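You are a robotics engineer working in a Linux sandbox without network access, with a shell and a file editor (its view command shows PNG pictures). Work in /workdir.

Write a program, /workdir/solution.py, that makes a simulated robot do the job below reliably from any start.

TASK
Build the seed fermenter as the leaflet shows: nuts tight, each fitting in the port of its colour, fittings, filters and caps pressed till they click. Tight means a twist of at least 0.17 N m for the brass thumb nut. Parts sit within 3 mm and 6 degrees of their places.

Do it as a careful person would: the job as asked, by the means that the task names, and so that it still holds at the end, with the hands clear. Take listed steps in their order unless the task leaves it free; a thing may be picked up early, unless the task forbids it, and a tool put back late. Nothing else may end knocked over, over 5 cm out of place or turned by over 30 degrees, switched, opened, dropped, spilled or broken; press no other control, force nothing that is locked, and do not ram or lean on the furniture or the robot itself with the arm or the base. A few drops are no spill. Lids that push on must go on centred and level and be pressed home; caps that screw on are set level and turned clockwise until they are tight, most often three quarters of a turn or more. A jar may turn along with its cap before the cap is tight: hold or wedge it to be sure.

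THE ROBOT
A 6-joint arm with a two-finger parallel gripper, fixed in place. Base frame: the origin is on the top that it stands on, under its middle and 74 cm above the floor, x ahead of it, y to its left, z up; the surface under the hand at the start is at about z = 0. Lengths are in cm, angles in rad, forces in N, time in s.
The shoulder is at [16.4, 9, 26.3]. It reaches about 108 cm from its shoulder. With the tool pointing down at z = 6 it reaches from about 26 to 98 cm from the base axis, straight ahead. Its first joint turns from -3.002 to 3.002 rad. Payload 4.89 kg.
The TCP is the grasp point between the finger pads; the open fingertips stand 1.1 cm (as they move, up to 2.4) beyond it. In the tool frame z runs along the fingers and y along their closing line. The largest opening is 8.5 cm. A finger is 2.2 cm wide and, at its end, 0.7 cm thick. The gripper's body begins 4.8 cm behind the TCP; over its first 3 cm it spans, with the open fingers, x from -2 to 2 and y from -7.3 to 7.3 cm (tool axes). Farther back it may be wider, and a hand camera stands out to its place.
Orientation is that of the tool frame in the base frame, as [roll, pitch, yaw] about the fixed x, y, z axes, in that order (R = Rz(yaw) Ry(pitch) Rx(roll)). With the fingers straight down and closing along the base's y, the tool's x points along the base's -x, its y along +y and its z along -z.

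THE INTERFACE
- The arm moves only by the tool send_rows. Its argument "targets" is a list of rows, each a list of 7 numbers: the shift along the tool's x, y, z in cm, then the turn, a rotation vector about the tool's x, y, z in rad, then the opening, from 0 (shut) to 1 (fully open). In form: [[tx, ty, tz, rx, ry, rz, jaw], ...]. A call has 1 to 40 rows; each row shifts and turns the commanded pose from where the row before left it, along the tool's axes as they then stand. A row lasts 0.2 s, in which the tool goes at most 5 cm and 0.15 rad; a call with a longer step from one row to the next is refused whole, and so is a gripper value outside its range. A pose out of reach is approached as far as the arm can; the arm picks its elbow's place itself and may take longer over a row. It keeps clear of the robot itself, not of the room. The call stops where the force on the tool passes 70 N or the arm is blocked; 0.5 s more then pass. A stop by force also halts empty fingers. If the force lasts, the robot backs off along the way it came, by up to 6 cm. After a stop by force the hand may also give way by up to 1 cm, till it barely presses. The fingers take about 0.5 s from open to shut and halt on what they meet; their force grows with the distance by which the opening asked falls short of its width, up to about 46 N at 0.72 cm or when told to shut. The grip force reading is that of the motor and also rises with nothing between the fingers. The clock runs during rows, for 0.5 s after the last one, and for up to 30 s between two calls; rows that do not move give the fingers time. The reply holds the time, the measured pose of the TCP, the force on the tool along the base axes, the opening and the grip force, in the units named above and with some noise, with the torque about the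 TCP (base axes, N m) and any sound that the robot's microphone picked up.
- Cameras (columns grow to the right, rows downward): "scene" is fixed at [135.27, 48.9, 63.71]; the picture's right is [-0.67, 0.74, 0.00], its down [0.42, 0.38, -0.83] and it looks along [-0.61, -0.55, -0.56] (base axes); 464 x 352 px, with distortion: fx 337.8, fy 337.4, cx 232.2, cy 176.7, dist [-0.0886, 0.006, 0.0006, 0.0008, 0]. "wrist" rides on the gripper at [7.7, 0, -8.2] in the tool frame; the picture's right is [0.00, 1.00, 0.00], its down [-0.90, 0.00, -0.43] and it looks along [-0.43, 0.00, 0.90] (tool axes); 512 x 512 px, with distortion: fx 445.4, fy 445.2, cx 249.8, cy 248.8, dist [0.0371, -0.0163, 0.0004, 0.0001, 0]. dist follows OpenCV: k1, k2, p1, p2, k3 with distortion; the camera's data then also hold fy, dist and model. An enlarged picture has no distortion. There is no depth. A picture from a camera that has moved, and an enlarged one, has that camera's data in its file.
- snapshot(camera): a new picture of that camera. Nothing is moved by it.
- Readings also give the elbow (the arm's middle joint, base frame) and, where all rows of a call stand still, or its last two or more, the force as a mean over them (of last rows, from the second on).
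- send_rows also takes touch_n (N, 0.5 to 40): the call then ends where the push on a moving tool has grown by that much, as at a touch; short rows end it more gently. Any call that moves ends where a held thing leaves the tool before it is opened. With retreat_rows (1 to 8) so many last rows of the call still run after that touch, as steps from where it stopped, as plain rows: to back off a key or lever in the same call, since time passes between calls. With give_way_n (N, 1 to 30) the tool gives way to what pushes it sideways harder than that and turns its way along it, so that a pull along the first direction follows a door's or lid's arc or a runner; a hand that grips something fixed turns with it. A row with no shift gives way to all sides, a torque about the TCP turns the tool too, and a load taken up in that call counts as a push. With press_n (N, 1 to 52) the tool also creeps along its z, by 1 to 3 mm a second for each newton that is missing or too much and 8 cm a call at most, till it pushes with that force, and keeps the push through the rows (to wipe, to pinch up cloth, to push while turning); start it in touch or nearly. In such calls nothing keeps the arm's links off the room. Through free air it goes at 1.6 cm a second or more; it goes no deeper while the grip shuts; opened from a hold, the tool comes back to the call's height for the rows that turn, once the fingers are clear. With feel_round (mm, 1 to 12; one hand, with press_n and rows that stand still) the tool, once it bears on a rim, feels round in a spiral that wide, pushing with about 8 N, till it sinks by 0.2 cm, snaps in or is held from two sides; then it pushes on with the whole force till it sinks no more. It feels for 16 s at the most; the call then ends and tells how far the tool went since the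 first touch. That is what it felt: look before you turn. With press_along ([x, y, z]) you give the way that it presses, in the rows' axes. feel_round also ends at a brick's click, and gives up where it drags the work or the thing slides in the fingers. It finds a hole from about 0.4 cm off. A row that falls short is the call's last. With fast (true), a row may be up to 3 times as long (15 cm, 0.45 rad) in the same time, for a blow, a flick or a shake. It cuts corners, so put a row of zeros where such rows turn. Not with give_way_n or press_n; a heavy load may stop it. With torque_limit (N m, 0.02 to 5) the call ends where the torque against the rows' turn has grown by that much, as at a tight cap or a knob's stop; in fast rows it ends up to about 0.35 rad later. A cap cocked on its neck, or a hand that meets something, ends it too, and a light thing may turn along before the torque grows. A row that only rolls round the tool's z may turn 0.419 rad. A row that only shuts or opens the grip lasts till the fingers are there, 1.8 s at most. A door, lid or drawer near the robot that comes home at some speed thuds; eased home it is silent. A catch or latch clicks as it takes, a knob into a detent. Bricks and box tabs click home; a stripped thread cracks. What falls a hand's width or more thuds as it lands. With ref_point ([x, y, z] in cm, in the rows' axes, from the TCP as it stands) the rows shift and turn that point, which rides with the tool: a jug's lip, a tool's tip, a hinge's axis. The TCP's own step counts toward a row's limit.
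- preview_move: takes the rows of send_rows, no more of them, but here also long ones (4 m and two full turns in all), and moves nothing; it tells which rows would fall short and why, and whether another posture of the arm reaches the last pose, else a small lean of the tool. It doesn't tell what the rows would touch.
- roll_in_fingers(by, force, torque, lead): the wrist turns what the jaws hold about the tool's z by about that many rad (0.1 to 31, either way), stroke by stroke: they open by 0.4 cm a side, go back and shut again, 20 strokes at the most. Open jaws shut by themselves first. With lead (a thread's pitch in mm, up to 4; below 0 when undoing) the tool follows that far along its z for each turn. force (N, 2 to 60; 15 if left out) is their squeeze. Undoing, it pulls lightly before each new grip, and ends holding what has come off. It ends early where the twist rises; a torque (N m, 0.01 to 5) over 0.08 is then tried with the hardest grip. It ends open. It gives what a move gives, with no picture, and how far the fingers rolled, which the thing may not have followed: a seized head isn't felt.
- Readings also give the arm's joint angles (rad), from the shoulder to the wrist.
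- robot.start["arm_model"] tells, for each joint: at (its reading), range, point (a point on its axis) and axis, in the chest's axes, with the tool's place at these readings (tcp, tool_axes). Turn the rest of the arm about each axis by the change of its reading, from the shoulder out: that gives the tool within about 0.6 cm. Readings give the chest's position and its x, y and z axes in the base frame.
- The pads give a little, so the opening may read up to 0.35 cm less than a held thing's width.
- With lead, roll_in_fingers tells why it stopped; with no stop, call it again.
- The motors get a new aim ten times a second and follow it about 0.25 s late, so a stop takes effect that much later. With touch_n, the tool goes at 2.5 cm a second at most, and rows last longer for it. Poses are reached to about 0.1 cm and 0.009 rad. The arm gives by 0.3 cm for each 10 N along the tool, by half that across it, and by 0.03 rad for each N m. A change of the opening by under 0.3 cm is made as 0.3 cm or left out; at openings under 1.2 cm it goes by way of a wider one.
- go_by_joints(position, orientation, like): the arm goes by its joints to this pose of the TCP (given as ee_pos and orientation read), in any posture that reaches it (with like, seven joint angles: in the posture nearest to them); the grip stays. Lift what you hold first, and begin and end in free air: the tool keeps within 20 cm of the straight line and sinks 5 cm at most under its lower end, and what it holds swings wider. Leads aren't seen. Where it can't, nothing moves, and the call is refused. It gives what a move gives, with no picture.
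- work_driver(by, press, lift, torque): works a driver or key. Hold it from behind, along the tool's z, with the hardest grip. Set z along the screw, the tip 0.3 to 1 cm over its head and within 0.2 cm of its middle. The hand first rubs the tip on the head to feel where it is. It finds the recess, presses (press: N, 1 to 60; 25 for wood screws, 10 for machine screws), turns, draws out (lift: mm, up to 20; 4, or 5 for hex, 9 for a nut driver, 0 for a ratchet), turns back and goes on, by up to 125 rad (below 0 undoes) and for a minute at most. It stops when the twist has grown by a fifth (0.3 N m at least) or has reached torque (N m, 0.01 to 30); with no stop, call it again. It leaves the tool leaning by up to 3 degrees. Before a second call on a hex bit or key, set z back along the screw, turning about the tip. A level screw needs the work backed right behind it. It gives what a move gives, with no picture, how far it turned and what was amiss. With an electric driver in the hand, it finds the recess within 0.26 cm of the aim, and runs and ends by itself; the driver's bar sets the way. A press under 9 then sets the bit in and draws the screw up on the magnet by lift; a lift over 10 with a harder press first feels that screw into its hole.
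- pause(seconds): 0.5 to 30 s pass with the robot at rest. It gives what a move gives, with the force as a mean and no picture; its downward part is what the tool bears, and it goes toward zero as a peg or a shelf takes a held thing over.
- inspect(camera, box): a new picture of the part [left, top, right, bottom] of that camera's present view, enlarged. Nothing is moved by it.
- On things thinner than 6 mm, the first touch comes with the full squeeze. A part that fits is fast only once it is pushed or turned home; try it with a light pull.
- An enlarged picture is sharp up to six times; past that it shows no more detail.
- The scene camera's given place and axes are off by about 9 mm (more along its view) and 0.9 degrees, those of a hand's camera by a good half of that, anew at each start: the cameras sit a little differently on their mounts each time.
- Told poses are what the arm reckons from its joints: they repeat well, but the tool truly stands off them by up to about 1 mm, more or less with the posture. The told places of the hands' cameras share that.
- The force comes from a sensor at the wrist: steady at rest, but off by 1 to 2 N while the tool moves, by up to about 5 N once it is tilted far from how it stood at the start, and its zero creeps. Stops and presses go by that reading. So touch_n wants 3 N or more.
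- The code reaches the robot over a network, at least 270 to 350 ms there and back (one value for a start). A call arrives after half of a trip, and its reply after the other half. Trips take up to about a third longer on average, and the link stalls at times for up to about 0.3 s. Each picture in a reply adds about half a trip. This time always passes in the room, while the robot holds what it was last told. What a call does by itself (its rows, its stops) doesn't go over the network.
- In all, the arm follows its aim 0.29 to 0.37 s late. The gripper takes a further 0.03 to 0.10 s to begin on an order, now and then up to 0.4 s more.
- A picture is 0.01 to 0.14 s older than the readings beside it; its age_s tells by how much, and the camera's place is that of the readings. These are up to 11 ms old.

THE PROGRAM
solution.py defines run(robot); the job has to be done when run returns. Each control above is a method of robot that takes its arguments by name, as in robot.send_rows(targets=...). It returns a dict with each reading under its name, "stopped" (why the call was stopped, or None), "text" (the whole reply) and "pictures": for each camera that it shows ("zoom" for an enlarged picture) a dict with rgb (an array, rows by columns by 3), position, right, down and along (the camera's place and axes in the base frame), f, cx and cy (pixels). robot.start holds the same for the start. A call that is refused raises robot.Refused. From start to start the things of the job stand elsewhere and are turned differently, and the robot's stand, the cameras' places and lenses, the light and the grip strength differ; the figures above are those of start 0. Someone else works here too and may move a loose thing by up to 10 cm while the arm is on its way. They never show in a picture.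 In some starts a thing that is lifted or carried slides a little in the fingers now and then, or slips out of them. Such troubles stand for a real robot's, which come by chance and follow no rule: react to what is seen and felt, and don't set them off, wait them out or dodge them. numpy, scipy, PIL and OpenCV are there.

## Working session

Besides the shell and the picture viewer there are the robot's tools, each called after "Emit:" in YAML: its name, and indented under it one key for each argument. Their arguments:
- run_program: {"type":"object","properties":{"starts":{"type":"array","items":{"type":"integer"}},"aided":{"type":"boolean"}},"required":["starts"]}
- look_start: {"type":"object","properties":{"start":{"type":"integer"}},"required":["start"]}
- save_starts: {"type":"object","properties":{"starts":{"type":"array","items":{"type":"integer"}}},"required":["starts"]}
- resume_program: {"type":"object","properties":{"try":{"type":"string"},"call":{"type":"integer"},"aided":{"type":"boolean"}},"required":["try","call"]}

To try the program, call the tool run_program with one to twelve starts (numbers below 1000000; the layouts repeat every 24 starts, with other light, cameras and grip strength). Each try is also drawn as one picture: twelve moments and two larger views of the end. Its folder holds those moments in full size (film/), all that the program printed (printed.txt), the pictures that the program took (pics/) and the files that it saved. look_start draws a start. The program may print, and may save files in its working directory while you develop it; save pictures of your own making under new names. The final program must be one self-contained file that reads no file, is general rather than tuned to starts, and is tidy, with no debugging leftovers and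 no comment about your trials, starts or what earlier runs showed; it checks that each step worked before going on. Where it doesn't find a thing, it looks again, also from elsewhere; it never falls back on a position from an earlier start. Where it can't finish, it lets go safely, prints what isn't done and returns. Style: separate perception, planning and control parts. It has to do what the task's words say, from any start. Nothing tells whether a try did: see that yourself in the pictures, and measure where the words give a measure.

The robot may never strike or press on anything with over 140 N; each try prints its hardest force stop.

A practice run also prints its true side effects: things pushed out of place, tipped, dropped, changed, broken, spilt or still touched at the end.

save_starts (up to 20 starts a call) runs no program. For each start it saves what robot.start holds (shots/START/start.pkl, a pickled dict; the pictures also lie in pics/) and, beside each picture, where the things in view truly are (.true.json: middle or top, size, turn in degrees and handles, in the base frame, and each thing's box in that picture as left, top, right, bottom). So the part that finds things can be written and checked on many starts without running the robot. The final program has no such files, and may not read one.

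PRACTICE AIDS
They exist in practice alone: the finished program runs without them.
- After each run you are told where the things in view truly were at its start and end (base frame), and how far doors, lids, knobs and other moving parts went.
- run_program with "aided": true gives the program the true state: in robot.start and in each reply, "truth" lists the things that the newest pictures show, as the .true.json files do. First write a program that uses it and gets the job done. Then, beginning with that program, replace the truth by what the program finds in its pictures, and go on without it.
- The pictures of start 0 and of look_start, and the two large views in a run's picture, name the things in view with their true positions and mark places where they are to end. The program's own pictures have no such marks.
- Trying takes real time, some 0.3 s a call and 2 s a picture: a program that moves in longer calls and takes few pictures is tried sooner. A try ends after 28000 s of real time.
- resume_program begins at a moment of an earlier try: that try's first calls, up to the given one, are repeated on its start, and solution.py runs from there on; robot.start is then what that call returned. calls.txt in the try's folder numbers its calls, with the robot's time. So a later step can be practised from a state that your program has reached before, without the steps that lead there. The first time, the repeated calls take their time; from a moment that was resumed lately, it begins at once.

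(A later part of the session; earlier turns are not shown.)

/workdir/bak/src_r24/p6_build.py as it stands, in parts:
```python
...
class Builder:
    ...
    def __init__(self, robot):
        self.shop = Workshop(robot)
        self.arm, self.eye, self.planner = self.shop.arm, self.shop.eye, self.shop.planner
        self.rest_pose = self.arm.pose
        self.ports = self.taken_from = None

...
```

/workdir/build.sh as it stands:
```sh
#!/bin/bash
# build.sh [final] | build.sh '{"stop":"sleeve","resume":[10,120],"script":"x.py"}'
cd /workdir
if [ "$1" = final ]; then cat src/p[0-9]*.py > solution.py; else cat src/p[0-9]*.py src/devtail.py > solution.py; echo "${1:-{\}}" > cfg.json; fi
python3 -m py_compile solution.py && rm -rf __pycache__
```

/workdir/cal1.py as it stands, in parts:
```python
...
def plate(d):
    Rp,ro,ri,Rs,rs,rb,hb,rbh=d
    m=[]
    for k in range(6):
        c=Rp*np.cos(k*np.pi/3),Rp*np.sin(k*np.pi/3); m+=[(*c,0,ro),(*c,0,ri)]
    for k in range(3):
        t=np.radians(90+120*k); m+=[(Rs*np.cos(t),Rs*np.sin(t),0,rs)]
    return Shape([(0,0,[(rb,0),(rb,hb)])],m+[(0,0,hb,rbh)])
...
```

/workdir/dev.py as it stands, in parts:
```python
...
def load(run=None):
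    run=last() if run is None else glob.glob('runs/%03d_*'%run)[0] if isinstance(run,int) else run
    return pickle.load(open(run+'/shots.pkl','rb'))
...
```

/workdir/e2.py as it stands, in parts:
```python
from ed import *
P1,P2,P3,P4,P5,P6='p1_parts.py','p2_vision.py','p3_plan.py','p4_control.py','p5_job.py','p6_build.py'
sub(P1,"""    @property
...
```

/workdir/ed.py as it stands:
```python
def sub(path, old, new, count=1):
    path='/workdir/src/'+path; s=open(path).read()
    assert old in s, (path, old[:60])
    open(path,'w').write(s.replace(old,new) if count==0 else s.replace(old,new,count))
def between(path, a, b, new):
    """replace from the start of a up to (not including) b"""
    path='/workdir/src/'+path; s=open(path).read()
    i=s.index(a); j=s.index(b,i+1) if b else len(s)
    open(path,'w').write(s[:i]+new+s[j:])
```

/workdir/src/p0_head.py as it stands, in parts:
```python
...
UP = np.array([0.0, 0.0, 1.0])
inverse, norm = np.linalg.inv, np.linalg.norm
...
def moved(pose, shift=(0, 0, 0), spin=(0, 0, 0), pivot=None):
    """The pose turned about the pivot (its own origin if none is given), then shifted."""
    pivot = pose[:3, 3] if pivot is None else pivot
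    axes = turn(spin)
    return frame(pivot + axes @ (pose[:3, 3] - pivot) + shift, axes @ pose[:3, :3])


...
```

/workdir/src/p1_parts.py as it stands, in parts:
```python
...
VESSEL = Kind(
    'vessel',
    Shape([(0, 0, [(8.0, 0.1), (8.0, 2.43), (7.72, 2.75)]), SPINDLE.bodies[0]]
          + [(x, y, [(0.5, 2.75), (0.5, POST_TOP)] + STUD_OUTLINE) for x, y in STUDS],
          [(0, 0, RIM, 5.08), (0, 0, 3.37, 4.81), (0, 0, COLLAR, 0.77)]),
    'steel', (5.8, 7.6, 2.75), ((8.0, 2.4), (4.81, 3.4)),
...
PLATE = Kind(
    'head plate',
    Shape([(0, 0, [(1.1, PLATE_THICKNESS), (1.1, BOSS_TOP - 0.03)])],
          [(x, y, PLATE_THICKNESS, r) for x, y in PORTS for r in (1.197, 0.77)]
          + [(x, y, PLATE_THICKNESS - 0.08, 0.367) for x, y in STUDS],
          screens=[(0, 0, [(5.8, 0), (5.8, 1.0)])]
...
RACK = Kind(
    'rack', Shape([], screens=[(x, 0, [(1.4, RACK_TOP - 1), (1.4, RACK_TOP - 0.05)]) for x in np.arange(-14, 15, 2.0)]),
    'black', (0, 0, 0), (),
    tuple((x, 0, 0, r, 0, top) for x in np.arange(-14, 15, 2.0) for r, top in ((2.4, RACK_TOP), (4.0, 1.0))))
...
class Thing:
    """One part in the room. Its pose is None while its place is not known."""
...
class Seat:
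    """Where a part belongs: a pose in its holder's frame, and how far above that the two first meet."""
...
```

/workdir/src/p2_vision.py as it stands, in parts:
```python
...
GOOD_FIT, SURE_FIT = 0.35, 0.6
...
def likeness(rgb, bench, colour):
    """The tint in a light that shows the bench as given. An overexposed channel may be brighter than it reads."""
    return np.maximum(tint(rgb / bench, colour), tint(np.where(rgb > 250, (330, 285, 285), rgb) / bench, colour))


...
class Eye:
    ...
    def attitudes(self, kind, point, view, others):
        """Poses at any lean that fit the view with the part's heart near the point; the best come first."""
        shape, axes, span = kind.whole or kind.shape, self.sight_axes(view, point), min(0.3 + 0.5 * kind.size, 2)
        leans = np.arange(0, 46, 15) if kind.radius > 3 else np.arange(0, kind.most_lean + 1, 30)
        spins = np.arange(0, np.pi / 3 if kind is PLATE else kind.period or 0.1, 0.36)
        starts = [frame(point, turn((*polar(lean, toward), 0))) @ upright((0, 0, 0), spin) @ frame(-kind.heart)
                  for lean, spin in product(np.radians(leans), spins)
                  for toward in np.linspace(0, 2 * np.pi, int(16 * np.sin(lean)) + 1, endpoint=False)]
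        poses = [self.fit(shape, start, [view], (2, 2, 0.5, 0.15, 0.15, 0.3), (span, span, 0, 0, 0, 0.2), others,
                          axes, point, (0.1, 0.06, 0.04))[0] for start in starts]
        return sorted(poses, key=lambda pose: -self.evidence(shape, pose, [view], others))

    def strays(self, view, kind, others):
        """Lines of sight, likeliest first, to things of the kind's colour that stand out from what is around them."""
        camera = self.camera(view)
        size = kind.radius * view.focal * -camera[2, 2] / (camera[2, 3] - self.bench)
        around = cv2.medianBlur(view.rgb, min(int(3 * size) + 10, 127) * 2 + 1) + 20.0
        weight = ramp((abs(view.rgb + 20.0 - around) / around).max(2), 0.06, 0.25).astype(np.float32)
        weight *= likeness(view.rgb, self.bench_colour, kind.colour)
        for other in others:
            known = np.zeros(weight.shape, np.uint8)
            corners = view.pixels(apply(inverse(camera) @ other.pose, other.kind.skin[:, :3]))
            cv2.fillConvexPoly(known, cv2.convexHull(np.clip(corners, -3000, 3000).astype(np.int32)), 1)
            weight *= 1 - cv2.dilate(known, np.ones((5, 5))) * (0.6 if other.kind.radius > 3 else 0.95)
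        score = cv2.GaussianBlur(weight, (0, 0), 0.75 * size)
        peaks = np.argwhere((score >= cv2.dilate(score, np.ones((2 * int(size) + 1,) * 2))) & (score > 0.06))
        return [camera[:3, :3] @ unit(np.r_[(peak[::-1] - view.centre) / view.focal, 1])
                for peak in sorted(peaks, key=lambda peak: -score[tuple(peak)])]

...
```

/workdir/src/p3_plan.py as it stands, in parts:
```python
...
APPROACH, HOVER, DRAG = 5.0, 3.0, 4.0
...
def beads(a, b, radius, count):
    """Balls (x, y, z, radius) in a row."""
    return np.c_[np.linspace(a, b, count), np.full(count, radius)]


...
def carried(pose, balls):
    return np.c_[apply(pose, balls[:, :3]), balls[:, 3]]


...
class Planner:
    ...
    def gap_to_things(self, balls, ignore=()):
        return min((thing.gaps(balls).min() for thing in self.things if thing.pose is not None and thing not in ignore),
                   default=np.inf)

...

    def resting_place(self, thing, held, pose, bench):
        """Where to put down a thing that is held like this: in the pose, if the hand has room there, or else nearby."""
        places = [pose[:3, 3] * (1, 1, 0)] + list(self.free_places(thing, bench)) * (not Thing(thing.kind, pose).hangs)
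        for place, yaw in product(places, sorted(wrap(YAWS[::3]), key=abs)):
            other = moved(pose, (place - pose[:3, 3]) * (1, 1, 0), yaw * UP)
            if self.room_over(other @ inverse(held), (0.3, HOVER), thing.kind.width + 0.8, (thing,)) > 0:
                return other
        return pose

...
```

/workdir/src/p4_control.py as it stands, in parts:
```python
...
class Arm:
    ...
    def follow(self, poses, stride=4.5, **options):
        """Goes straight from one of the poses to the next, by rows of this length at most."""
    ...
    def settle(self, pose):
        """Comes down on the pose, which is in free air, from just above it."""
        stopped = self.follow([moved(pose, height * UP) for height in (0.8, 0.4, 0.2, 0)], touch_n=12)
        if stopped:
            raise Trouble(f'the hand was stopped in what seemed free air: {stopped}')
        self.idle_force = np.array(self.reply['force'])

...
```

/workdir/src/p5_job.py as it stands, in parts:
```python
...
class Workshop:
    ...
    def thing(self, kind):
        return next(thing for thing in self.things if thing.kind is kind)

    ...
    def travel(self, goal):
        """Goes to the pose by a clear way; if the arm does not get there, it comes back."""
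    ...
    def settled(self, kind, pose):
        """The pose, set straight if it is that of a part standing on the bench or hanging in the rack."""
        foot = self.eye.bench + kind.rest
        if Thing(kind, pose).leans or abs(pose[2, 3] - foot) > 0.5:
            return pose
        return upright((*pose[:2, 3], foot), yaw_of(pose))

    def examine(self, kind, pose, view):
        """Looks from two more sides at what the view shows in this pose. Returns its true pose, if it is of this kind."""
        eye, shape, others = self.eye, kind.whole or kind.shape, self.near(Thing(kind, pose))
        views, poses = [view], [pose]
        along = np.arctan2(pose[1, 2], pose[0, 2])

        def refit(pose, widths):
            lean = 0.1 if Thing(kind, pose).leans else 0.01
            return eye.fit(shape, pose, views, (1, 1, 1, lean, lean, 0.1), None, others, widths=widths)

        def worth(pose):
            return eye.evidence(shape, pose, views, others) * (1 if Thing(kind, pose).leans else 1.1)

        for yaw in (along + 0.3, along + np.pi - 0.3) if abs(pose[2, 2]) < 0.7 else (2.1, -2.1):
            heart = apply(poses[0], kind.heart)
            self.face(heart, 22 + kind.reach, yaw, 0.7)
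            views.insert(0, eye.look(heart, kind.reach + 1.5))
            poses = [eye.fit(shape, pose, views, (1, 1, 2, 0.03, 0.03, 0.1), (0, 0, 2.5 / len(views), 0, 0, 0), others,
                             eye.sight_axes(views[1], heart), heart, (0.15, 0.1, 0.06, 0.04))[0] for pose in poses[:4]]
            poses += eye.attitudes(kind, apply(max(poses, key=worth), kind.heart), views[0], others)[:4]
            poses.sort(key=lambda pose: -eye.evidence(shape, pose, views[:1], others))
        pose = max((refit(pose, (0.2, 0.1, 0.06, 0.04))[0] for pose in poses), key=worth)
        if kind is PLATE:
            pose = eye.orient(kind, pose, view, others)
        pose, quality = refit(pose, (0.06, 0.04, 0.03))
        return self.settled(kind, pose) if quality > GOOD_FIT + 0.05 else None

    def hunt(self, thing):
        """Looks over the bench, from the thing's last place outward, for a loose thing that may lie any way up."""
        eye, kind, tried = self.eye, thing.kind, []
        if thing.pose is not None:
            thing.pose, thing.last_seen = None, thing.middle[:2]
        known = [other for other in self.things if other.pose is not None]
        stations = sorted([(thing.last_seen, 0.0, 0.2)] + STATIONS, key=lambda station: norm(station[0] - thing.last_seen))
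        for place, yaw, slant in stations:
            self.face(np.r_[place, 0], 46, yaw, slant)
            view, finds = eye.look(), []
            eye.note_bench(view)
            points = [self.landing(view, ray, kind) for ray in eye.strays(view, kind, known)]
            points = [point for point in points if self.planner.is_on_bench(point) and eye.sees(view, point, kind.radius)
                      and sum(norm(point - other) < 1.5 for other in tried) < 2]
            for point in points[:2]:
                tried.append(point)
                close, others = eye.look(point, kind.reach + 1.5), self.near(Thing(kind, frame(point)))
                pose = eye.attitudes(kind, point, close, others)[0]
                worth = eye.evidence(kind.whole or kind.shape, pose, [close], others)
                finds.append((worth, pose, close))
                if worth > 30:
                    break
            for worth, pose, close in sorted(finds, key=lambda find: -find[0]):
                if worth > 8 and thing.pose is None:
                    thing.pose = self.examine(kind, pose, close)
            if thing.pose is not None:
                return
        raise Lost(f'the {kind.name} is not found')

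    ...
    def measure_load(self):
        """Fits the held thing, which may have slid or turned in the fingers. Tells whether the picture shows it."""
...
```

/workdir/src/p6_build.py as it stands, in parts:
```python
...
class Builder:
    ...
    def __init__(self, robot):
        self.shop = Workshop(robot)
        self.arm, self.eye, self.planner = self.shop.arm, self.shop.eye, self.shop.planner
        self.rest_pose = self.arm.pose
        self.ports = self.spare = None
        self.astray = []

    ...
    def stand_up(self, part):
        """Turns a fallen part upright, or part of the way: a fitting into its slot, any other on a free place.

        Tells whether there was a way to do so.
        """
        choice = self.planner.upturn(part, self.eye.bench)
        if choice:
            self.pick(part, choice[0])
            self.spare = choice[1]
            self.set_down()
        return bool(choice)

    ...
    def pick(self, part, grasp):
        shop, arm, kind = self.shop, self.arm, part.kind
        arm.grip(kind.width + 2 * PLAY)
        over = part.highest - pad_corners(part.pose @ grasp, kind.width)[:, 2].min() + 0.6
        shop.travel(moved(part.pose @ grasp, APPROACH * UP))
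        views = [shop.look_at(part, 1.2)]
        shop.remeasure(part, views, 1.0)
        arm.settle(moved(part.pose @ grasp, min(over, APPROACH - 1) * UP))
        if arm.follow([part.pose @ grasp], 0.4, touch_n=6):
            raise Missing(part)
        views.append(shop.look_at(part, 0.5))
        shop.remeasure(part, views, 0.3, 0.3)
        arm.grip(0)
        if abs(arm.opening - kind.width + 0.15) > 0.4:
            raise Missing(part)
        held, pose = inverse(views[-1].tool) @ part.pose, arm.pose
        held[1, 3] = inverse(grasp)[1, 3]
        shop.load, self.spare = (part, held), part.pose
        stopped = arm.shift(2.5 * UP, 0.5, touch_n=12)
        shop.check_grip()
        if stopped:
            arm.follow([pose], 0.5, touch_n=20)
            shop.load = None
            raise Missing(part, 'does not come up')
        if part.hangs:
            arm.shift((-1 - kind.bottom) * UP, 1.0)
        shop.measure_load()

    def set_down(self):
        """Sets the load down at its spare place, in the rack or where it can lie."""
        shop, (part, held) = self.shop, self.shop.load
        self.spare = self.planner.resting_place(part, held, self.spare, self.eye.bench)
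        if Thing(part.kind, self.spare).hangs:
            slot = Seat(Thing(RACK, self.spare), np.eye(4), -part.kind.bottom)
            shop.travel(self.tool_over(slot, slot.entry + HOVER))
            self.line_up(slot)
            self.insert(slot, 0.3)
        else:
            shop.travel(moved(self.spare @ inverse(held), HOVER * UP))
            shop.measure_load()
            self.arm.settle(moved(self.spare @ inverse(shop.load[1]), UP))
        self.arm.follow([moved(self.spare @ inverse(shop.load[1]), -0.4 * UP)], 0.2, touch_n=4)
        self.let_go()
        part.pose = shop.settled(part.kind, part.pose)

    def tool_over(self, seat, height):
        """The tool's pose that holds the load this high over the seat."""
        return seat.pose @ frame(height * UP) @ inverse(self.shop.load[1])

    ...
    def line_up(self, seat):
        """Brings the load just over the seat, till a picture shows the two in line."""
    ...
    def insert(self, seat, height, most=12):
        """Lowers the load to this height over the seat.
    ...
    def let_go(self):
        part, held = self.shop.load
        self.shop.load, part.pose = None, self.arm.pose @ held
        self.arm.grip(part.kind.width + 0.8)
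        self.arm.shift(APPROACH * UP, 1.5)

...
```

```bash
cd /workdir && cat ed.py && cat > a_.py <<'EOF'
from ed import *
sub('p2_vision.py', """            weight *= 1 - cv2.dilate(known, np.ones((5, 5))) * (0.6 if other.kind.radius > 3 else 0.95)
""", """            own = 0.2 if other.kind.radius > 3 else likeness(view.rgb, self.bench_colour, other.kind.colour)
            weight *= 1 - cv2.dilate(known, np.ones((5, 5))) * (0.6 + 0.35 * own)
""")
sub('p2_vision.py', "np.arange(0, 46, 15) if kind.radius > 3", "np.arange(0, 76, 15) if kind.radius > 3")
sub('p3_plan.py', """    def resting_place(self, thing, held, pose, bench):""", '''    def can_rest(self, thing, bench):
        """Whether the thing, in its pose, would neither float nor sink into the bench, the vessel or the plate."""
        kind = thing.kind
        skin = carried(thing.pose, kind.skin)
        body = np.vstack([skin[kind.skin[:, 2] >= 0], carried(thing.pose, beads(*[kind.heart + (kind.wall, 0, 0)] * 2, 0, 1))])
        sunk = self.gap_to_things(body, [other for other in self.things if other.kind not in (VESSEL, PLATE)])
        return min(sunk, thing.lowest - bench) > -0.42 and min(self.gap_to_things(skin), thing.lowest - bench) < 1

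    def resting_place(self, thing, held, pose, bench):''')
sub('p5_job.py', """        return self.settled(kind, pose) if quality > GOOD_FIT + 0.05 else None
""", """        pose = self.settled(kind, pose)
        return pose if quality > GOOD_FIT + 0.05 and self.planner.can_rest(Thing(kind, pose), eye.bench) else None
""")
sub('p5_job.py', "for point in points[:2]:", "for point in points[:3]:")
sub('p6_build.py', """            self.spare = choice[1]
            self.set_down()
""", """            self.set_down(choice[1])
""")
between('p6_build.py', "    def set_down(self):", "    def tool_over(", '''    def set_down(self, pose):
        """Sets the load down in about this pose, in the rack or where it can lie."""
        shop, (part, held) = self.shop, self.shop.load
        pose = self.planner.resting_place(part, held, pose, self.eye.bench)
        if Thing(part.kind, pose).hangs:
            slot = Seat(Thing(RACK, pose), np.eye(4), -part.kind.bottom)
            shop.travel(self.tool_over(slot, slot.entry + HOVER))
            self.line_up(slot)
            self.insert(slot, 0.3)
        else:
            shop.travel(moved(pose @ inverse(held), HOVER * UP))
            shop.measure_load()
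            self.arm.settle(moved(pose @ inverse(shop.load[1]), UP))
        self.arm.follow([moved(pose @ inverse(shop.load[1]), -0.4 * UP)], 0.2, touch_n=4)
        self.let_go()
        part.pose = shop.settled(part.kind, part.pose)

''')
sub('p6_build.py', "            self.set_down()\n        else:", "            self.set_down(self.taken_from)\n        else:")
sub('p6_build.py', "shop.load, self.spare =", "shop.load, self.taken_from =")
sub('p6_build.py', "self.ports = self.spare = None", "self.ports = self.taken_from = None")
EOF
python3 a_.py && grep -n "spare" src/p*.py x[45].py; sed -n '/def set_down/,/def load_height/p' src/p6_build.py; cat lg.sh lgd.sh; df -h . | tail -1; ls runs | tail -5
```

```text
def sub(path, old, new, count=1):
    path='/workdir/src/'+path; s=open(path).read()
    assert old in s, (path, old[:60])
    open(path,'w').write(s.replace(old,new) if count==0 else s.replace(old,new,count))
def between(path, a, b, new):
    """replace from the start of a up to (not including) b"""
    path='/workdir/src/'+path; s=open(path).read()
    i=s.index(a); j=s.index(b,i+1) if b else len(s)
    open(path,'w').write(s[:i]+new+s[j:])
    def set_down(self, pose):
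        """Sets the load down in about this pose, in the rack or where it can lie."""
        shop, (part, held) = self.shop, self.shop.load
        pose = self.planner.resting_place(part, held, pose, self.eye.bench)
        if Thing(part.kind, pose).hangs:
            slot = Seat(Thing(RACK, pose), np.eye(4), -part.kind.bottom)
            shop.travel(self.tool_over(slot, slot.entry + HOVER))
            self.line_up(slot)
            self.insert(slot, 0.3)
        else:
            shop.travel(moved(pose @ inverse(held), HOVER * UP))
            shop.measure_load()
            self.arm.settle(moved(pose @ inverse(shop.load[1]), UP))
        self.arm.follow([moved(pose @ inverse(shop.load[1]), -0.4 * UP)], 0.2, touch_n=4)
        self.let_go()
        part.pose = shop.settled(part.kind, part.pose)

    def tool_over(self, seat, height):
        """The tool's pose that holds the load this high over the seat."""
        return seat.pose @ frame(height * UP) @ inverse(self.shop.load[1])

    def load_height(self, seat):
#!/bin/bash
# lg.sh run[_start] [grep pattern] : compact log
cd /workdir; r=${1%%_*}; s=${1#*_}; [ "$s" = "$1" ] && s='*'
for d in runs/$(printf %03d $r)_start$s; do echo "## $d"
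sed -E "s/\[?'[^']*so far[^']*'\]?//" $d/log.txt | grep -E "${2:-.}"  | sed -E 's/ +/ /g; s/\[ /[/g; s/ \]/]/g' | cut -c1-${W:-230}; done
#!/bin/bash
cd /workdir
W=200 ./lg.sh $1 'DROPPED|DONE|FAILED|TROUBLE|EXAMINE|UPTURN|DRAG|END' | sed -E 's/\|[0-9]+\]/]/; s/!! TROUBLE/!!/; s/ is not where it was/ gone/' | python3 -c "
import sys,re
out=[];cur=[];ok=[]
for l in sys.stdin:
    l=l.strip()
    if l.startswith('##'): out.append(l); continue
    if 'DROPPED' in l: cur=[l]; continue
    if ' gone' in l and len(cur)==1: continue
    cur.append(l)
    if 'DONE' in l or 'FAILED' in l or 'END' in l:
        if 'DONE' in l and not any(w in c for c in cur for w in ('!!','DRAG','None')): ok.append(l.split()[-1]+str(sum('UPTURN' in c for c in cur)))
        else:
            seen=set()
            for c in cur:
                k=re.sub(r'[-0-9. ]+','',c)
                if k in seen or (len(seen)>7 and 'DONE' not in c and 'FAILED' not in c): continue
                seen.add(k); out.append(re.sub(r'array','',c)[:125])
        if 'END' in l: out.append('ok: '+' '.join(ok)); ok=[]
        cur=[]
print('\n'.join(out))
"
/dev/vda        252G  7.9G   74G  10% /
029_start4
029_start6
029_start8
029_start9
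030_start0
```

```bash
cd /workdir && ./build.sh '{}'
```

```text
(no output)
```

Emit:
run_program:
  starts: [24,25,26,27,28,29,30,31,32,33,34,35]

```text
start 24: the program ran to its end; ended at 1523 s after 805 calls; force stops 0; side effects: none; picture: runs/031_start24/film.png
truly, at the start (base frame, cm): fermenter vessel middle [72.0, -1.3, 7.5], turned 172.0 degrees; steel turbine middle [92.5, 2.4, 1.2], turned 173.0 degrees; white spacer sleeve middle [85.9, 1.9, 1.0], turned -148.0 degrees; teal impeller middle [97.8, 8.9, 1.2], turned 157.0 degrees; red seal ring middle [110.8, -2.2, 0.6], turned -161.0 degrees; beige head plate middle [93.1, -10.7, 1.7], turned -179.0 degrees; purple spindle cap middle [97.9, 0.1, 0.7], turned -149.0 degrees; brass thumb nut middle [63.8, 12.2, 0.9], turned -179.0 degrees; brass thumb nut middle [50.7, -6.5, 0.9], turned -173.0 degrees; brass thumb nut middle [41.4, -2.5, 0.9], turned -144.0 degrees; red acidity probe middle [39.3, -18.7, 7.1], turned 169.0 degrees; blue oxygen probe middle [56.6, -22.0, 7.1], turned 169.0 degrees; yellow temperature sensor middle [43.6, -19.5, 7.0], turned 169.0 degrees; green air sparger middle [34.9, -17.9, 7.5], turned 169.0 degrees; orange sample pipe middle [52.2, -21.2, 7.0], turned 169.0 degrees; black blanking bung middle [60.9, -22.8, 9.8], turned 169.0 degrees
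truly, at the end (base frame, cm): fermenter vessel middle [71.9, -1.4, 7.5], turned 172.0 degrees; steel turbine middle [71.9, -1.4, 5.2], turned 168.0 degrees; beige head plate middle [71.7, -2.4, 14.5], turned 172.0 degrees; brass thumb nut middle [78.2, 0.5, 14.9], turned -60.0 degrees; brass thumb nut middle [71.0, -7.9, 14.8], turned 179.0 degrees; brass thumb nut middle [66.4, 2.2, 14.8], turned 56.0 degrees; red acidity probe middle [73.2, -4.7, 11.9], turned -133.0 degrees; blue oxygen probe middle [69.7, -4.2, 11.9], turned -174.0 degrees; yellow temperature sensor middle [75.3, -1.9, 11.8], turned -159.0 degrees; green air sparger middle [68.4, -0.9, 12.3], turned -149.0 degrees; orange sample pipe middle [74.0, 1.3, 11.8], turned -167.0 degrees; black blanking bung middle [70.5, 1.8, 14.5], turned -162.0 degrees; green inlet filter middle [68.4, -0.9, 19.6], turned -161.0 degrees; orange sample cap middle [74.0, 1.3, 17.9], turned -126.0 degrees; finned condenser middle [71.8, -1.4, 18.2], turned -164.0 degrees; white exhaust filter middle [71.8, -1.4, 22.4], turned -151.0 degrees
The fermenter is built.

start 25: the program ran to its end; ended at 1466 s after 728 calls; force stops 0; side effects: none; picture: runs/031_start25/film.png
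truly, at the start (base frame, cm): fermenter vessel middle [71.1, -7.6, 7.5], turned -177.0 degrees; steel turbine middle [86.0, 15.1, 1.2], turned 167.0 degrees; white spacer sleeve middle [80.6, 12.7, 1.0], turned -179.0 degrees; teal impeller middle [97.1, 6.4, 1.2], turned -172.0 degrees; red seal ring middle [109.9, -0.2, 0.6], turned 178.0 degrees; beige head plate middle [91.4, -8.1, 1.7], turned -155.0 degrees; purple spindle cap middle [103.3, 8.6, 0.7], turned -175.0 degrees; brass thumb nut middle [52.8, -2.3, 0.9], turned 152.0 degrees; brass thumb nut middle [53.4, -8.5, 0.9], turned 161.0 degrees; brass thumb nut middle [46.8, 5.5, 0.9], turned -179.0 degrees; red acidity probe middle [34.7, -19.5, 7.1], turned 180.0 degrees; blue oxygen probe middle [52.3, -19.5, 7.1], turned 180.0 degrees; yellow temperature sensor middle [39.1, -19.5, 7.0], turned 180.0 degrees; green air sparger middle [30.3, -19.5, 7.5], turned 180.0 degrees; orange sample pipe middle [47.9, -19.5, 7.0], turned 180.0 degrees; black blanking bung middle [56.7, -19.5, 9.8], turned 180.0 degrees
truly, at the end (base frame, cm): fermenter vessel middle [71.1, -7.7, 7.5], turned -177.0 degrees; steel turbine middle [71.1, -7.7, 5.2], turned 127.0 degrees; white spacer sleeve middle [71.1, -7.8, 7.4], turned 164.0 degrees; beige head plate middle [71.0, -8.8, 14.5], turned -177.0 degrees; brass thumb nut middle [76.9, -4.6, 14.8], turned 158.0 degrees; brass thumb nut middle [71.4, -14.3, 14.8], turned 125.0 degrees; brass thumb nut middle [65.0, -5.2, 14.8], turned 1.0 degrees; red acidity probe middle [72.9, -10.7, 11.9], turned 137.0 degrees; blue oxygen probe middle [69.4, -10.9, 11.9], turned -172.0 degrees; yellow temperature sensor middle [74.5, -7.6, 11.8], turned -147.0 degrees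; green air sparger middle [67.5, -8.0, 12.3], turned -133.0 degrees; orange sample pipe middle [72.6, -4.7, 11.8], turned -157.0 degrees; black blanking bung middle [69.1, -4.8, 14.5], turned -164.0 degrees; green inlet filter middle [67.5, -7.9, 19.6], turned -175.0 degrees; orange sample cap middle [72.6, -4.7, 17.9], turned -144.0 degrees; finned condenser middle [71.0, -7.8, 18.2], turned -152.0 degrees
The fermenter is built.

start 26: the program ran to its end; ended at 1411 s after 754 calls; force stops 0; side effects: none; picture: runs/031_start26/film.png
truly, at the start (base frame, cm): fermenter vessel middle [71.3, -0.2, 7.5], turned 165.0 degrees; steel turbine middle [73.1, 14.0, 1.2], turned 143.0 degrees; white spacer sleeve middle [92.0, 2.3, 1.0], turned 171.0 degrees; teal impeller middle [97.0, 4.5, 1.2], turned -164.0 degrees; red seal ring middle [109.4, -2.3, 0.6], turned 147.0 degrees; beige head plate middle [91.7, -9.1, 1.7], turned 168.0 degrees; purple spindle cap middle [101.1, 15.6, 0.7], turned 155.0 degrees; brass thumb nut middle [56.9, 2.9, 0.9], turned -155.0 degrees; brass thumb nut middle [52.1, -0.4, 0.9], turned 172.0 degrees; brass thumb nut middle [57.9, -4.2, 0.9], turned -150.0 degrees; red acidity probe middle [39.5, -23.8, 7.1], turned -160.0 degrees; blue oxygen probe middle [56.0, -17.7, 7.1], turned -160.0 degrees; yellow temperature sensor middle [43.6, -22.3, 7.0], turned -160.0 degrees; green air sparger middle [35.3, -25.3, 7.5], turned -160.0 degrees; orange sample pipe middle [51.8, -19.2, 7.0], turned -160.0 degrees; black blanking bung middle [60.1, -16.2, 9.8], turned -160.0 degrees
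truly, at the end (base frame, cm): fermenter vessel middle [71.1, -0.1, 7.5], turned 164.0 degrees; steel turbine middle [71.1, -0.1, 5.2], turned 99.0 degrees; beige head plate middle [70.8, -1.1, 14.5], turned 164.0 degrees; brass thumb nut middle [66.2, 4.2, 14.8], turned 40.0 degrees; brass thumb nut middle [77.7, 0.9, 14.8], turned -165.0 degrees; brass thumb nut middle [69.3, -6.4, 14.8], turned -177.0 degrees; red acidity probe middle [71.9, -3.5, 11.9], turned -120.0 degrees; blue oxygen probe middle [68.6, -2.6, 11.9], turned -151.0 degrees; yellow temperature sensor middle [74.4, -1.1, 11.8], turned -135.0 degrees; green air sparger middle [67.7, 0.8, 12.3], turned -111.0 degrees; orange sample pipe middle [73.6, 2.3, 11.8], turned -135.0 degrees; black blanking bung middle [70.2, 3.3, 14.5], turned -139.0 degrees; green inlet filter middle [67.7, 0.9, 19.6], turned -173.0 degrees; orange sample cap middle [73.6, 2.3, 17.9], turned -174.0 degrees; finned condenser middle [71.1, -0.1, 18.2], turned -126.0 degrees; white exhaust filter middle [71.1, -0.1, 22.4], turned -158.0 degrees
The fermenter is built.

start 27: the program ran to its end; ended at 1434 s after 744 calls; force stops 0; side effects: none; picture: runs/031_start27/film.png
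truly, at the start (base frame, cm): fermenter vessel middle [73.3, -3.6, 7.5], turned 169.0 degrees; steel turbine middle [73.3, 14.3, 1.2], turned -166.0 degrees; white spacer sleeve middle [92.5, 13.8, 1.0], turned -168.0 degrees; teal impeller middle [86.7, 15.7, 1.2], turned -169.0 degrees; red seal ring middle [111.0, 2.5, 0.6], turned 171.0 degrees; beige head plate middle [94.5, -3.5, 1.7], turned 173.0 degrees; purple spindle cap middle [98.0, 13.5, 0.7], turned -170.0 degrees; brass thumb nut middle [61.0, 0.3, 0.9], turned -175.0 degrees; brass thumb nut middle [51.2, 5.4, 0.9], turned 166.0 degrees; brass thumb nut middle [45.5, 2.0, 0.9], turned 157.0 degrees; red acidity probe middle [31.0, -10.8, 7.1], turned -168.0 degrees; blue oxygen probe middle [48.2, -7.2, 7.1], turned -168.0 degrees; yellow temperature sensor middle [35.3, -9.9, 7.0], turned -168.0 degrees; green air sparger middle [26.7, -11.7, 7.5], turned -168.0 degrees; orange sample pipe middle [43.9, -8.1, 7.0], turned -168.0 degrees; black blanking bung middle [52.5, -6.3, 9.8], turned -168.0 degrees
truly, at the end (base frame, cm): fermenter vessel middle [73.3, -3.7, 7.5], turned 169.0 degrees; steel turbine middle [73.4, -3.7, 5.2], turned 176.0 degrees; beige head plate middle [73.1, -4.8, 14.5], turned 168.0 degrees; brass thumb nut middle [72.0, -10.2, 14.8], turned 121.0 degrees; brass thumb nut middle [79.8, -2.2, 14.8], turned 166.0 degrees; brass thumb nut middle [68.0, 0.2, 14.8], turned -17.0 degrees; red acidity probe middle [74.4, -7.1, 11.9], turned -134.0 degrees; blue oxygen probe middle [71.0, -6.4, 11.9], turned -165.0 degrees; yellow temperature sensor middle [76.7, -4.5, 11.8], turned -138.0 degrees; green air sparger middle [69.9, -3.1, 12.3], turned -120.0 degrees;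 orange sample pipe middle [75.6, -1.2, 11.8], turned -149.0 degrees; black blanking bung middle [72.2, -0.5, 14.5], turned -164.0 degrees; green inlet filter middle [69.8, -3.1, 19.6], turned -165.0 degrees; orange sample cap middle [75.6, -1.2, 17.9], turned -151.0 degrees; finned condenser middle [73.3, -3.8, 18.2], turned -145.0 degrees; white exhaust filter middle [73.3, -3.8, 22.4], turned 174.0 degrees
The fermenter is built.

start 28: the program ran to its end; ended at 1428 s after 754 calls; force stops 0; side effects: none; picture: runs/031_start28/film.png
truly, at the start (base frame, cm): fermenter vessel middle [70.9, -2.2, 7.5], turned -179.0 degrees; steel turbine middle [84.2, 10.2, 1.2], turned -168.0 degrees; white spacer sleeve middle [90.3, 15.4, 1.0], turned -159.0 degrees; teal impeller middle [100.3, 12.9, 1.2], turned -176.0 degrees; red seal ring middle [110.2, -5.3, 0.6], turned -159.0 degrees; beige head plate middle [90.9, -7.5, 1.7], turned -171.0 degrees; purple spindle cap middle [108.7, 5.5, 0.7], turned -164.0 degrees; brass thumb nut middle [59.0, 1.3, 0.9], turned -168.0 degrees; brass thumb nut middle [62.4, 13.0, 0.9], turned 174.0 degrees; brass thumb nut middle [50.1, 2.9, 0.9], turned 167.0 degrees; red acidity probe middle [34.5, -11.0, 7.1], turned -172.0 degrees; blue oxygen probe middle [51.9, -8.5, 7.1], turned -172.0 degrees; yellow temperature sensor middle [38.8, -10.4, 7.0], turned -172.0 degrees; green air sparger middle [30.1, -11.7, 7.5], turned -172.0 degrees; orange sample pipe middle [47.6, -9.1, 7.0], turned -172.0 degrees; black blanking bung middle [56.3, -7.8, 9.8], turned -172.0 degrees
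truly, at the end (base frame, cm): fermenter vessel middle [70.9, -2.2, 7.5], turned -180.0 degrees; steel turbine middle [70.9, -2.1, 5.2], turned -176.0 degrees; beige head plate middle [70.9, -3.2, 14.5], turned 180.0 degrees; brass thumb nut middle [70.9, -8.8, 14.8], turned -169.0 degrees; brass thumb nut middle [76.9, 0.7, 14.9], turned 177.0 degrees; brass thumb nut middle [64.9, 0.6, 14.8], turned -21.0 degrees; red acidity probe middle [72.6, -5.2, 11.9], turned -127.0 degrees; blue oxygen probe middle [69.1, -5.2, 11.9], turned -166.0 degrees; yellow temperature sensor middle [74.4, -2.2, 11.8], turned -146.0 degrees; green air sparger middle [67.4, -2.2, 12.3], turned -132.0 degrees; orange sample pipe middle [72.6, 0.8, 11.8], turned -97.0 degrees; black blanking bung middle [69.1, 0.8, 14.5], turned -157.0 degrees; green inlet filter middle [67.3, -2.2, 19.6], turned 178.0 degrees; orange sample cap middle [72.6, 0.8, 17.9], turned -139.0 degrees; finned condenser middle [70.8, -2.2, 18.2], turned -152.0 degrees; white exhaust filter middle [70.8, -2.2, 22.4], turned -141.0 degrees
The fermenter is built.

start 29: the program ran to its end; ended at 1740 s after 850 calls; force stops 0; side effects: none; picture: runs/031_start29/film.png
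truly, at the start (base frame, cm): fermenter vessel middle [70.2, -5.3, 7.5], turned 172.0 degrees; steel turbine middle [78.8, 14.9, 1.2], turned 152.0 degrees; white spacer sleeve middle [82.4, 6.9, 1.0], turned 153.0 degrees; teal impeller middle [93.6, 5.1, 1.2], turned 160.0 degrees; red seal ring middle [106.6, -5.6, 0.6], turned 160.0 degrees; beige head plate middle [89.4, -7.6, 1.7], turned 179.0 degrees; purple spindle cap middle [103.7, 8.2, 0.7], turned 177.0 degrees; brass thumb nut middle [64.1, 13.9, 0.9], turned -174.0 degrees; brass thumb nut middle [63.5, 6.8, 0.9], turned 178.0 degrees; brass thumb nut middle [56.9, 15.5, 0.9], turned -149.0 degrees; red acidity probe middle [33.3, -12.0, 7.1], turned -173.0 degrees; blue oxygen probe middle [50.8, -10.0, 7.1], turned -173.0 degrees; yellow temperature sensor middle [37.7, -11.5, 7.0], turned -173.0 degrees; green air sparger middle [29.0, -12.6, 7.5], turned -173.0 degrees; orange sample pipe middle [46.4, -10.5, 7.0], turned -173.0 degrees; black blanking bung middle [55.2, -9.5, 9.8], turned -173.0 degrees
truly, at the end (base frame, cm): fermenter vessel middle [70.2, -5.3, 7.5], turned 172.0 degrees; steel turbine middle [70.2, -5.3, 5.2], turned 112.0 degrees; beige head plate middle [70.0, -6.3, 14.5], turned 172.0 degrees; brass thumb nut middle [64.7, -1.7, 14.8], turned -12.0 degrees; brass thumb nut middle [69.2, -11.8, 14.8], turned 143.0 degrees; brass thumb nut middle [76.5, -3.4, 14.9], turned -154.0 degrees; red acidity probe middle [71.4, -8.6, 11.9], turned -137.0 degrees; blue oxygen probe middle [67.9, -8.1, 11.9], turned -176.0 degrees; yellow temperature sensor middle [73.6, -5.9, 11.8], turned -147.0 degrees; green air sparger middle [66.7, -4.8, 12.3], turned -131.0 degrees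; orange sample pipe middle [72.3, -2.6, 11.8], turned -156.0 degrees; black blanking bung middle [68.8, -2.1, 14.5], turned -162.0 degrees; green inlet filter middle [66.6, -4.8, 19.6], turned -170.0 degrees; orange sample cap middle [72.3, -2.6, 17.9], turned -144.0 degrees; finned condenser middle [70.1, -5.3, 18.2], turned -151.0 degrees; white exhaust filter middle [70.1, -5.3, 22.4], turned -150.0 degrees
The fermenter is built.

start 30: the program ran to its end; ended at 1472 s after 776 calls; force stops 0; side effects: none; picture: runs/031_start30/film.png
truly, at the start (base frame, cm): fermenter vessel middle [70.7, -4.9, 7.5], turned -170.0 degrees; steel turbine middle [75.0, 13.0, 1.2], turned -142.0 degrees; white spacer sleeve middle [81.9, 16.3, 1.0], turned 172.0 degrees; teal impeller middle [97.2, 10.0, 1.2], turned -158.0 degrees; red seal ring middle [110.1, 0.7, 0.6], turned -146.0 degrees; beige head plate middle [90.3, -2.6, 1.7], turned 169.0 degrees; purple spindle cap middle [93.4, 15.4, 0.7], turned -178.0 degrees; brass thumb nut middle [68.3, 8.5, 0.9], turned 155.0 degrees; brass thumb nut middle [55.1, 0.3, 0.9], turned 160.0 degrees; brass thumb nut middle [56.7, 4.8, 0.9], turned -171.0 degrees; red acidity probe middle [34.3, -13.3, 7.1], turned -170.0 degrees; blue oxygen probe middle [51.7, -10.3, 7.1], turned -170.0 degrees; yellow temperature sensor middle [38.7, -12.5, 7.0], turned -170.0 degrees; green air sparger middle [30.0, -14.1, 7.5], turned -170.0 degrees; orange sample pipe middle [47.3, -11.0, 7.0], turned -170.0 degrees; black blanking bung middle [56.0, -9.5, 9.8], turned -170.0 degrees
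truly, at the end (base frame, cm): fermenter vessel middle [70.7, -5.0, 7.5], turned -171.0 degrees; steel turbine middle [70.7, -5.0, 5.2], turned -171.0 degrees; beige head plate middle [70.8, -6.0, 14.5], turned -172.0 degrees; brass thumb nut middle [71.7, -11.5, 14.8], turned 95.0 degrees; brass thumb nut middle [76.1, -1.3, 14.8], turned 168.0 degrees; brass thumb nut middle [64.3, -3.1, 14.8], turned -6.0 degrees; red acidity probe middle [72.8, -7.7, 11.9], turned -116.0 degrees; blue oxygen probe middle [69.3, -8.2, 11.9], turned 178.0 degrees; yellow temperature sensor middle [74.1, -4.5, 11.8], turned -142.0 degrees; green air sparger middle [67.2, -5.5, 12.3], turned -127.0 degrees; orange sample pipe middle [71.9, -1.7, 11.8], turned -151.0 degrees; black blanking bung middle [68.4, -2.2, 14.5], turned -157.0 degrees; green inlet filter middle [67.1, -5.5, 19.6], turned 149.0 degrees; orange sample cap middle [71.9, -1.7, 17.9], turned -170.0 degrees; finned condenser middle [70.6, -5.0, 18.2], turned -147.0 degrees; white exhaust filter middle [70.6, -5.0, 22.4], turned -144.0 degrees
The fermenter is built.

start 31: the program ran to its end; ended at 1368 s after 743 calls; force stops 0; side effects: none; picture: runs/031_start31/film.png
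truly, at the start (base frame, cm): fermenter vessel middle [69.3, -0.7, 7.5], turned 176.0 degrees; steel turbine middle [82.2, 10.3, 1.2], turned -180.0 degrees; white spacer sleeve middle [80.2, 15.0, 1.0], turned -148.0 degrees; teal impeller middle [97.0, 14.8, 1.2], turned -173.0 degrees; red seal ring middle [108.9, -0.8, 0.6], turned 160.0 degrees; beige head plate middle [92.5, -2.7, 1.7], turned 180.0 degrees; purple spindle cap middle [103.5, 16.6, 0.7], turned 166.0 degrees; brass thumb nut middle [55.8, -5.0, 0.9], turned 162.0 degrees; brass thumb nut middle [64.9, 11.9, 0.9], turned 178.0 degrees; brass thumb nut middle [57.4, 2.1, 0.9], turned 154.0 degrees; red acidity probe middle [36.6, -17.5, 7.1], turned 170.0 degrees; blue oxygen probe middle [53.9, -20.6, 7.1], turned 170.0 degrees; yellow temperature sensor middle [40.9, -18.3, 7.0], turned 170.0 degrees; green air sparger middle [32.2, -16.7, 7.5], turned 170.0 degrees; orange sample pipe middle [49.6, -19.8, 7.0], turned 170.0 degrees; black blanking bung middle [58.2, -21.4, 9.8], turned 170.0 degrees
truly, at the end (base frame, cm): fermenter vessel middle [69.3, -0.8, 7.5], turned 176.0 degrees; steel turbine middle [69.2, -0.8, 5.2], turned 172.0 degrees; beige head plate middle [69.1, -1.8, 14.5], turned 176.0 degrees; brass thumb nut middle [68.8, -7.4, 14.8], turned 163.0 degrees; brass thumb nut middle [63.5, 2.4, 14.8], turned 108.0 degrees; brass thumb nut middle [75.4, 1.6, 14.8], turned 155.0 degrees; red acidity probe middle [70.7, -3.9, 11.9], turned -129.0 degrees; blue oxygen probe middle [67.2, -3.7, 11.9], turned -170.0 degrees; yellow temperature sensor middle [72.7, -1.0, 11.8], turned -155.0 degrees; green air sparger middle [65.7, -0.5, 12.3], turned -145.0 degrees; orange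 sample pipe middle [71.2, 2.1, 11.8], turned -160.0 degrees; black blanking bung middle [67.7, 2.4, 14.5], turned -165.0 degrees; green inlet filter middle [65.7, -0.5, 19.6], turned -167.0 degrees; orange sample cap middle [71.2, 2.1, 17.9], turned -130.0 degrees; finned condenser middle [69.2, -0.8, 18.2], turned -160.0 degrees; white exhaust filter middle [69.2, -0.8, 22.4], turned -164.0 degrees
The fermenter is built.

start 32: the program ran to its end; ended at 1423 s after 761 calls; force stops 0; side effects: none; picture: runs/031_start32/film.png
truly, at the start (base frame, cm): fermenter vessel middle [70.9, 0.7, 7.5], turned -178.0 degrees; steel turbine middle [80.9, 15.4, 1.2], turned -166.0 degrees; white spacer sleeve middle [87.0, 15.8, 1.0], turned -178.0 degrees; teal impeller middle [97.5, 14.8, 1.2], turned 162.0 degrees; red seal ring middle [108.4, -8.8, 0.6], turned -153.0 degrees; beige head plate middle [90.2, -5.1, 1.7], turned -160.0 degrees; purple spindle cap middle [109.5, 11.3, 0.7], turned 162.0 degrees; brass thumb nut middle [58.3, 3.9, 0.9], turned 152.0 degrees; brass thumb nut middle [55.7, 15.3, 0.9], turned -151.0 degrees; brass thumb nut middle [45.4, -1.8, 0.9], turned 175.0 degrees; red acidity probe middle [42.7, -16.8, 7.1], turned 168.0 degrees; blue oxygen probe middle [59.9, -20.5, 7.1], turned 168.0 degrees; yellow temperature sensor middle [47.0, -17.7, 7.0], turned 168.0 degrees; green air sparger middle [38.4, -15.9, 7.5], turned 168.0 degrees; orange sample pipe middle [55.6, -19.6, 7.0], turned 168.0 degrees; black blanking bung middle [64.2, -21.4, 9.8], turned 168.0 degrees
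truly, at the end (base frame, cm): fermenter vessel middle [70.9, 0.8, 7.5], turned -178.0 degrees; steel turbine middle [70.9, 0.7, 5.2], turned -177.0 degrees; beige head plate middle [70.9, -0.2, 14.5], turned -178.0 degrees; brass thumb nut middle [71.1, -5.8, 14.8], turned 112.0 degrees; brass thumb nut middle [76.8, 3.8, 14.9], turned -149.0 degrees; brass thumb nut middle [64.8, 3.3, 14.8], turned -3.0 degrees; red acidity probe middle [72.7, -2.2, 11.9], turned -125.0 degrees; blue oxygen probe middle [69.2, -2.3, 11.9], turned -176.0 degrees; yellow temperature sensor middle [74.3, 0.9, 11.8], turned -164.0 degrees; green air sparger middle [67.3, 0.7, 12.3], turned -155.0 degrees; orange sample pipe middle [72.5, 3.9, 11.8], turned -164.0 degrees; black blanking bung middle [69.0, 3.8, 14.5], turned -170.0 degrees; green inlet filter middle [67.3, 0.7, 19.6], turned -173.0 degrees; orange sample cap middle [72.5, 3.9, 17.9], turned 163.0 degrees; finned condenser middle [70.8, 0.8, 18.2], turned -164.0 degrees; white exhaust filter middle [70.8, 0.8, 22.4], turned -164.0 degrees
The fermenter is built.

start 33: the program ran to its end; ended at 1404 s after 752 calls; force stops 0; side effects: none; picture: runs/031_start33/film.png
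truly, at the start (base frame, cm): fermenter vessel middle [70.6, 0.0, 7.5], turned -173.0 degrees; steel turbine middle [77.3, 16.2, 1.2], turned 176.0 degrees; white spacer sleeve middle [84.0, 14.7, 1.0], turned -161.0 degrees; teal impeller middle [99.9, 12.2, 1.2], turned -155.0 degrees; red seal ring middle [109.9, -0.1, 0.6], turned -166.0 degrees; beige head plate middle [91.0, -5.3, 1.7], turned -167.0 degrees; purple spindle cap middle [106.3, 9.3, 0.7], turned -178.0 degrees; brass thumb nut middle [68.4, 14.4, 0.9], turned 150.0 degrees; brass thumb nut middle [51.2, 1.4, 0.9], turned -179.0 degrees; brass thumb nut middle [55.9, 1.3, 0.9], turned 153.0 degrees; red acidity probe middle [33.2, -8.7, 7.1], turned 161.0 degrees; blue oxygen probe middle [49.9, -14.3, 7.1], turned 161.0 degrees; yellow temperature sensor middle [37.4, -10.1, 7.0], turned 161.0 degrees; green air sparger middle [29.1, -7.3, 7.5], turned 161.0 degrees; orange sample pipe middle [45.7, -12.9, 7.0], turned 161.0 degrees; black blanking bung middle [54.1, -15.7, 9.8], turned 161.0 degrees
truly, at the end (base frame, cm): fermenter vessel middle [70.4, 0.0, 7.5], turned -174.0 degrees; steel turbine middle [70.5, 0.0, 5.2], turned -177.0 degrees; beige head plate middle [70.5, -1.1, 14.5], turned -174.0 degrees; brass thumb nut middle [76.1, 3.4, 14.9], turned 147.0 degrees; brass thumb nut middle [64.2, 2.1, 14.8], turned -25.0 degrees; brass thumb nut middle [71.1, -6.6, 14.8], turned 129.0 degrees; red acidity probe middle [72.4, -2.9, 11.9], turned 148.0 degrees; yellow temperature sensor middle [73.9, 0.3, 11.8], turned -167.0 degrees; green air sparger middle [66.9, -0.5, 12.3], turned -162.0 degrees; orange sample pipe middle [71.8, 3.1, 11.8], turned -172.0 degrees; black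 blanking bung middle [68.3, 2.7, 14.5], turned -178.0 degrees; green inlet filter middle [66.9, -0.5, 19.6], turned 177.0 degrees; orange sample cap middle [71.8, 3.1, 17.9], turned 147.0 degrees; finned condenser middle [70.4, -0.1, 18.2], turned -168.0 degrees; white exhaust filter middle [70.3, -0.1, 22.4], turned -174.0 degrees
The fermenter is built.

start 34: the program ran to its end; ended at 432 s after 250 calls; force stops 0; side effects: none; picture: runs/031_start34/film.png
truly, at the start (base frame, cm): fermenter vessel middle [70.9, -6.6, 7.5], turned 177.0 degrees; steel turbine middle [84.8, 11.8, 1.2], turned 151.0 degrees; white spacer sleeve middle [95.5, 3.2, 1.0], turned -167.0 degrees; teal impeller middle [97.7, 12.6, 1.2], turned 162.0 degrees; red seal ring middle [109.4, 1.2, 0.6], turned -179.0 degrees; beige head plate middle [91.8, -9.6, 1.7], turned -179.0 degrees; purple spindle cap middle [105.5, 9.3, 0.7], turned 160.0 degrees; brass thumb nut middle [68.4, 5.8, 0.9], turned -155.0 degrees; brass thumb nut middle [51.3, 3.3, 0.9], turned 148.0 degrees; brass thumb nut middle [58.5, -3.6, 0.9], turned -177.0 degrees; red acidity probe middle [34.1, -13.4, 7.1], turned 166.0 degrees; blue oxygen probe middle [51.2, -17.6, 7.1], turned 166.0 degrees; yellow temperature sensor middle [38.4, -14.4, 7.0], turned 166.0 degrees; green air sparger middle [29.9, -12.4, 7.5], turned 166.0 degrees; orange sample pipe middle [47.0, -16.5, 7.0], turned 166.0 degrees; black blanking bung middle [55.5, -18.6, 9.8], turned 166.0 degrees
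truly, at the end (base frame, cm): fermenter vessel middle [70.9, -6.6, 7.5], turned 177.0 degrees; steel turbine middle [70.9, -6.6, 5.2], turned 111.0 degrees; teal impeller middle [70.6, -6.5, 9.6], turned 172.0 degrees; red seal ring middle [70.8, -6.6, 12.2], turned 166.0 degrees; beige head plate middle [72.0, -6.4, 15.4], turned -68.0 degrees; brass thumb nut middle [68.4, 5.8, 0.9], turned -155.0 degrees; brass thumb nut middle [51.3, 3.3, 0.9], turned 148.0 degrees; brass thumb nut middle [58.5, -3.6, 0.9], turned -177.0 degrees; red acidity probe middle [34.1, -13.4, 7.1], turned 166.0 degrees; blue oxygen probe middle [51.2, -17.6, 7.1], turned 166.0 degrees; yellow temperature sensor middle [38.4, -14.4, 7.0], turned 166.0 degrees; green air sparger middle [29.9, -12.4, 7.5], turned 166.0 degrees; orange sample pipe middle [47.0, -16.5, 7.0], turned 166.0 degrees; black blanking bung middle [55.5, -18.6, 9.8], turned 166.0 degrees; green inlet filter middle [56.6, 8.2, 1.5], turned -168.0 degrees; orange sample cap middle [60.8, 7.4, 0.9], turned 168.0 degrees
Stopped, as the head plate is not where it was. Not done: head plate, thumb nut, blanking bung, acidity probe, oxygen probe, temperature sensor, air sparger, sample pipe, condenser, sample cap, inlet filter, exhaust filter.

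start 35: the program ran to its end; ended at 1391 s after 771 calls; force stops 0; side effects: none; picture: runs/031_start35/film.png
truly, at the start (base frame, cm): fermenter vessel middle [71.3, -3.8, 7.5], turned -160.0 degrees; steel turbine middle [85.6, 13.5, 1.2], turned -153.0 degrees; white spacer sleeve middle [93.6, 5.8, 1.0], turned -141.0 degrees; teal impeller middle [100.3, 10.2, 1.2], turned -156.0 degrees; red seal ring middle [111.1, 1.3, 0.6], turned 166.0 degrees; beige head plate middle [94.6, -8.8, 1.7], turned 176.0 degrees; purple spindle cap middle [108.9, 12.4, 0.7], turned 159.0 degrees; brass thumb nut middle [71.0, 10.8, 0.9], turned -170.0 degrees; brass thumb nut middle [62.4, 10.8, 0.9], turned -179.0 degrees; brass thumb nut middle [55.4, 16.2, 0.9], turned 144.0 degrees; red acidity probe middle [34.5, -13.6, 7.1], turned -168.0 degrees; blue oxygen probe middle [51.8, -10.1, 7.1], turned -168.0 degrees; yellow temperature sensor middle [38.8, -12.7, 7.0], turned -168.0 degrees; green air sparger middle [30.2, -14.5, 7.5], turned -168.0 degrees; orange sample pipe middle [47.5, -11.0, 7.0], turned -168.0 degrees; black blanking bung middle [56.1, -9.2, 9.8], turned -168.0 degrees
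truly, at the end (base frame, cm): fermenter vessel middle [71.2, -3.7, 7.5], turned -161.0 degrees; steel turbine middle [71.1, -3.7, 5.2], turned -164.0 degrees; beige head plate middle [71.5, -4.6, 14.5], turned -161.0 degrees; brass thumb nut middle [73.3, -10.0, 14.8], turned 162.0 degrees; brass thumb nut middle [75.9, 0.8, 14.8], turned 177.0 degrees; brass thumb nut middle [64.6, -3.0, 14.8], turned 64.0 degrees; red acidity probe middle [73.8, -6.0, 11.9], turned 155.0 degrees; blue oxygen probe middle [70.5, -7.1, 11.9], turned -174.0 degrees; yellow temperature sensor middle [74.4, -2.6, 11.8], turned -140.0 degrees; green air sparger middle [67.8, -4.8, 12.3], turned -5.0 degrees; orange sample pipe middle [71.8, -0.3, 11.8], turned -119.0 degrees; black blanking bung middle [68.5, -1.4, 14.5], turned -159.0 degrees; green inlet filter middle [67.8, -4.8, 19.6], turned 158.0 degrees; orange sample cap middle [71.8, -0.3, 17.9], turned 145.0 degrees; finned condenser middle [71.1, -3.7, 18.2], turned -144.0 degrees; white exhaust filter middle [71.1, -3.7, 22.4], turned -177.0 degrees
The fermenter is built.
```

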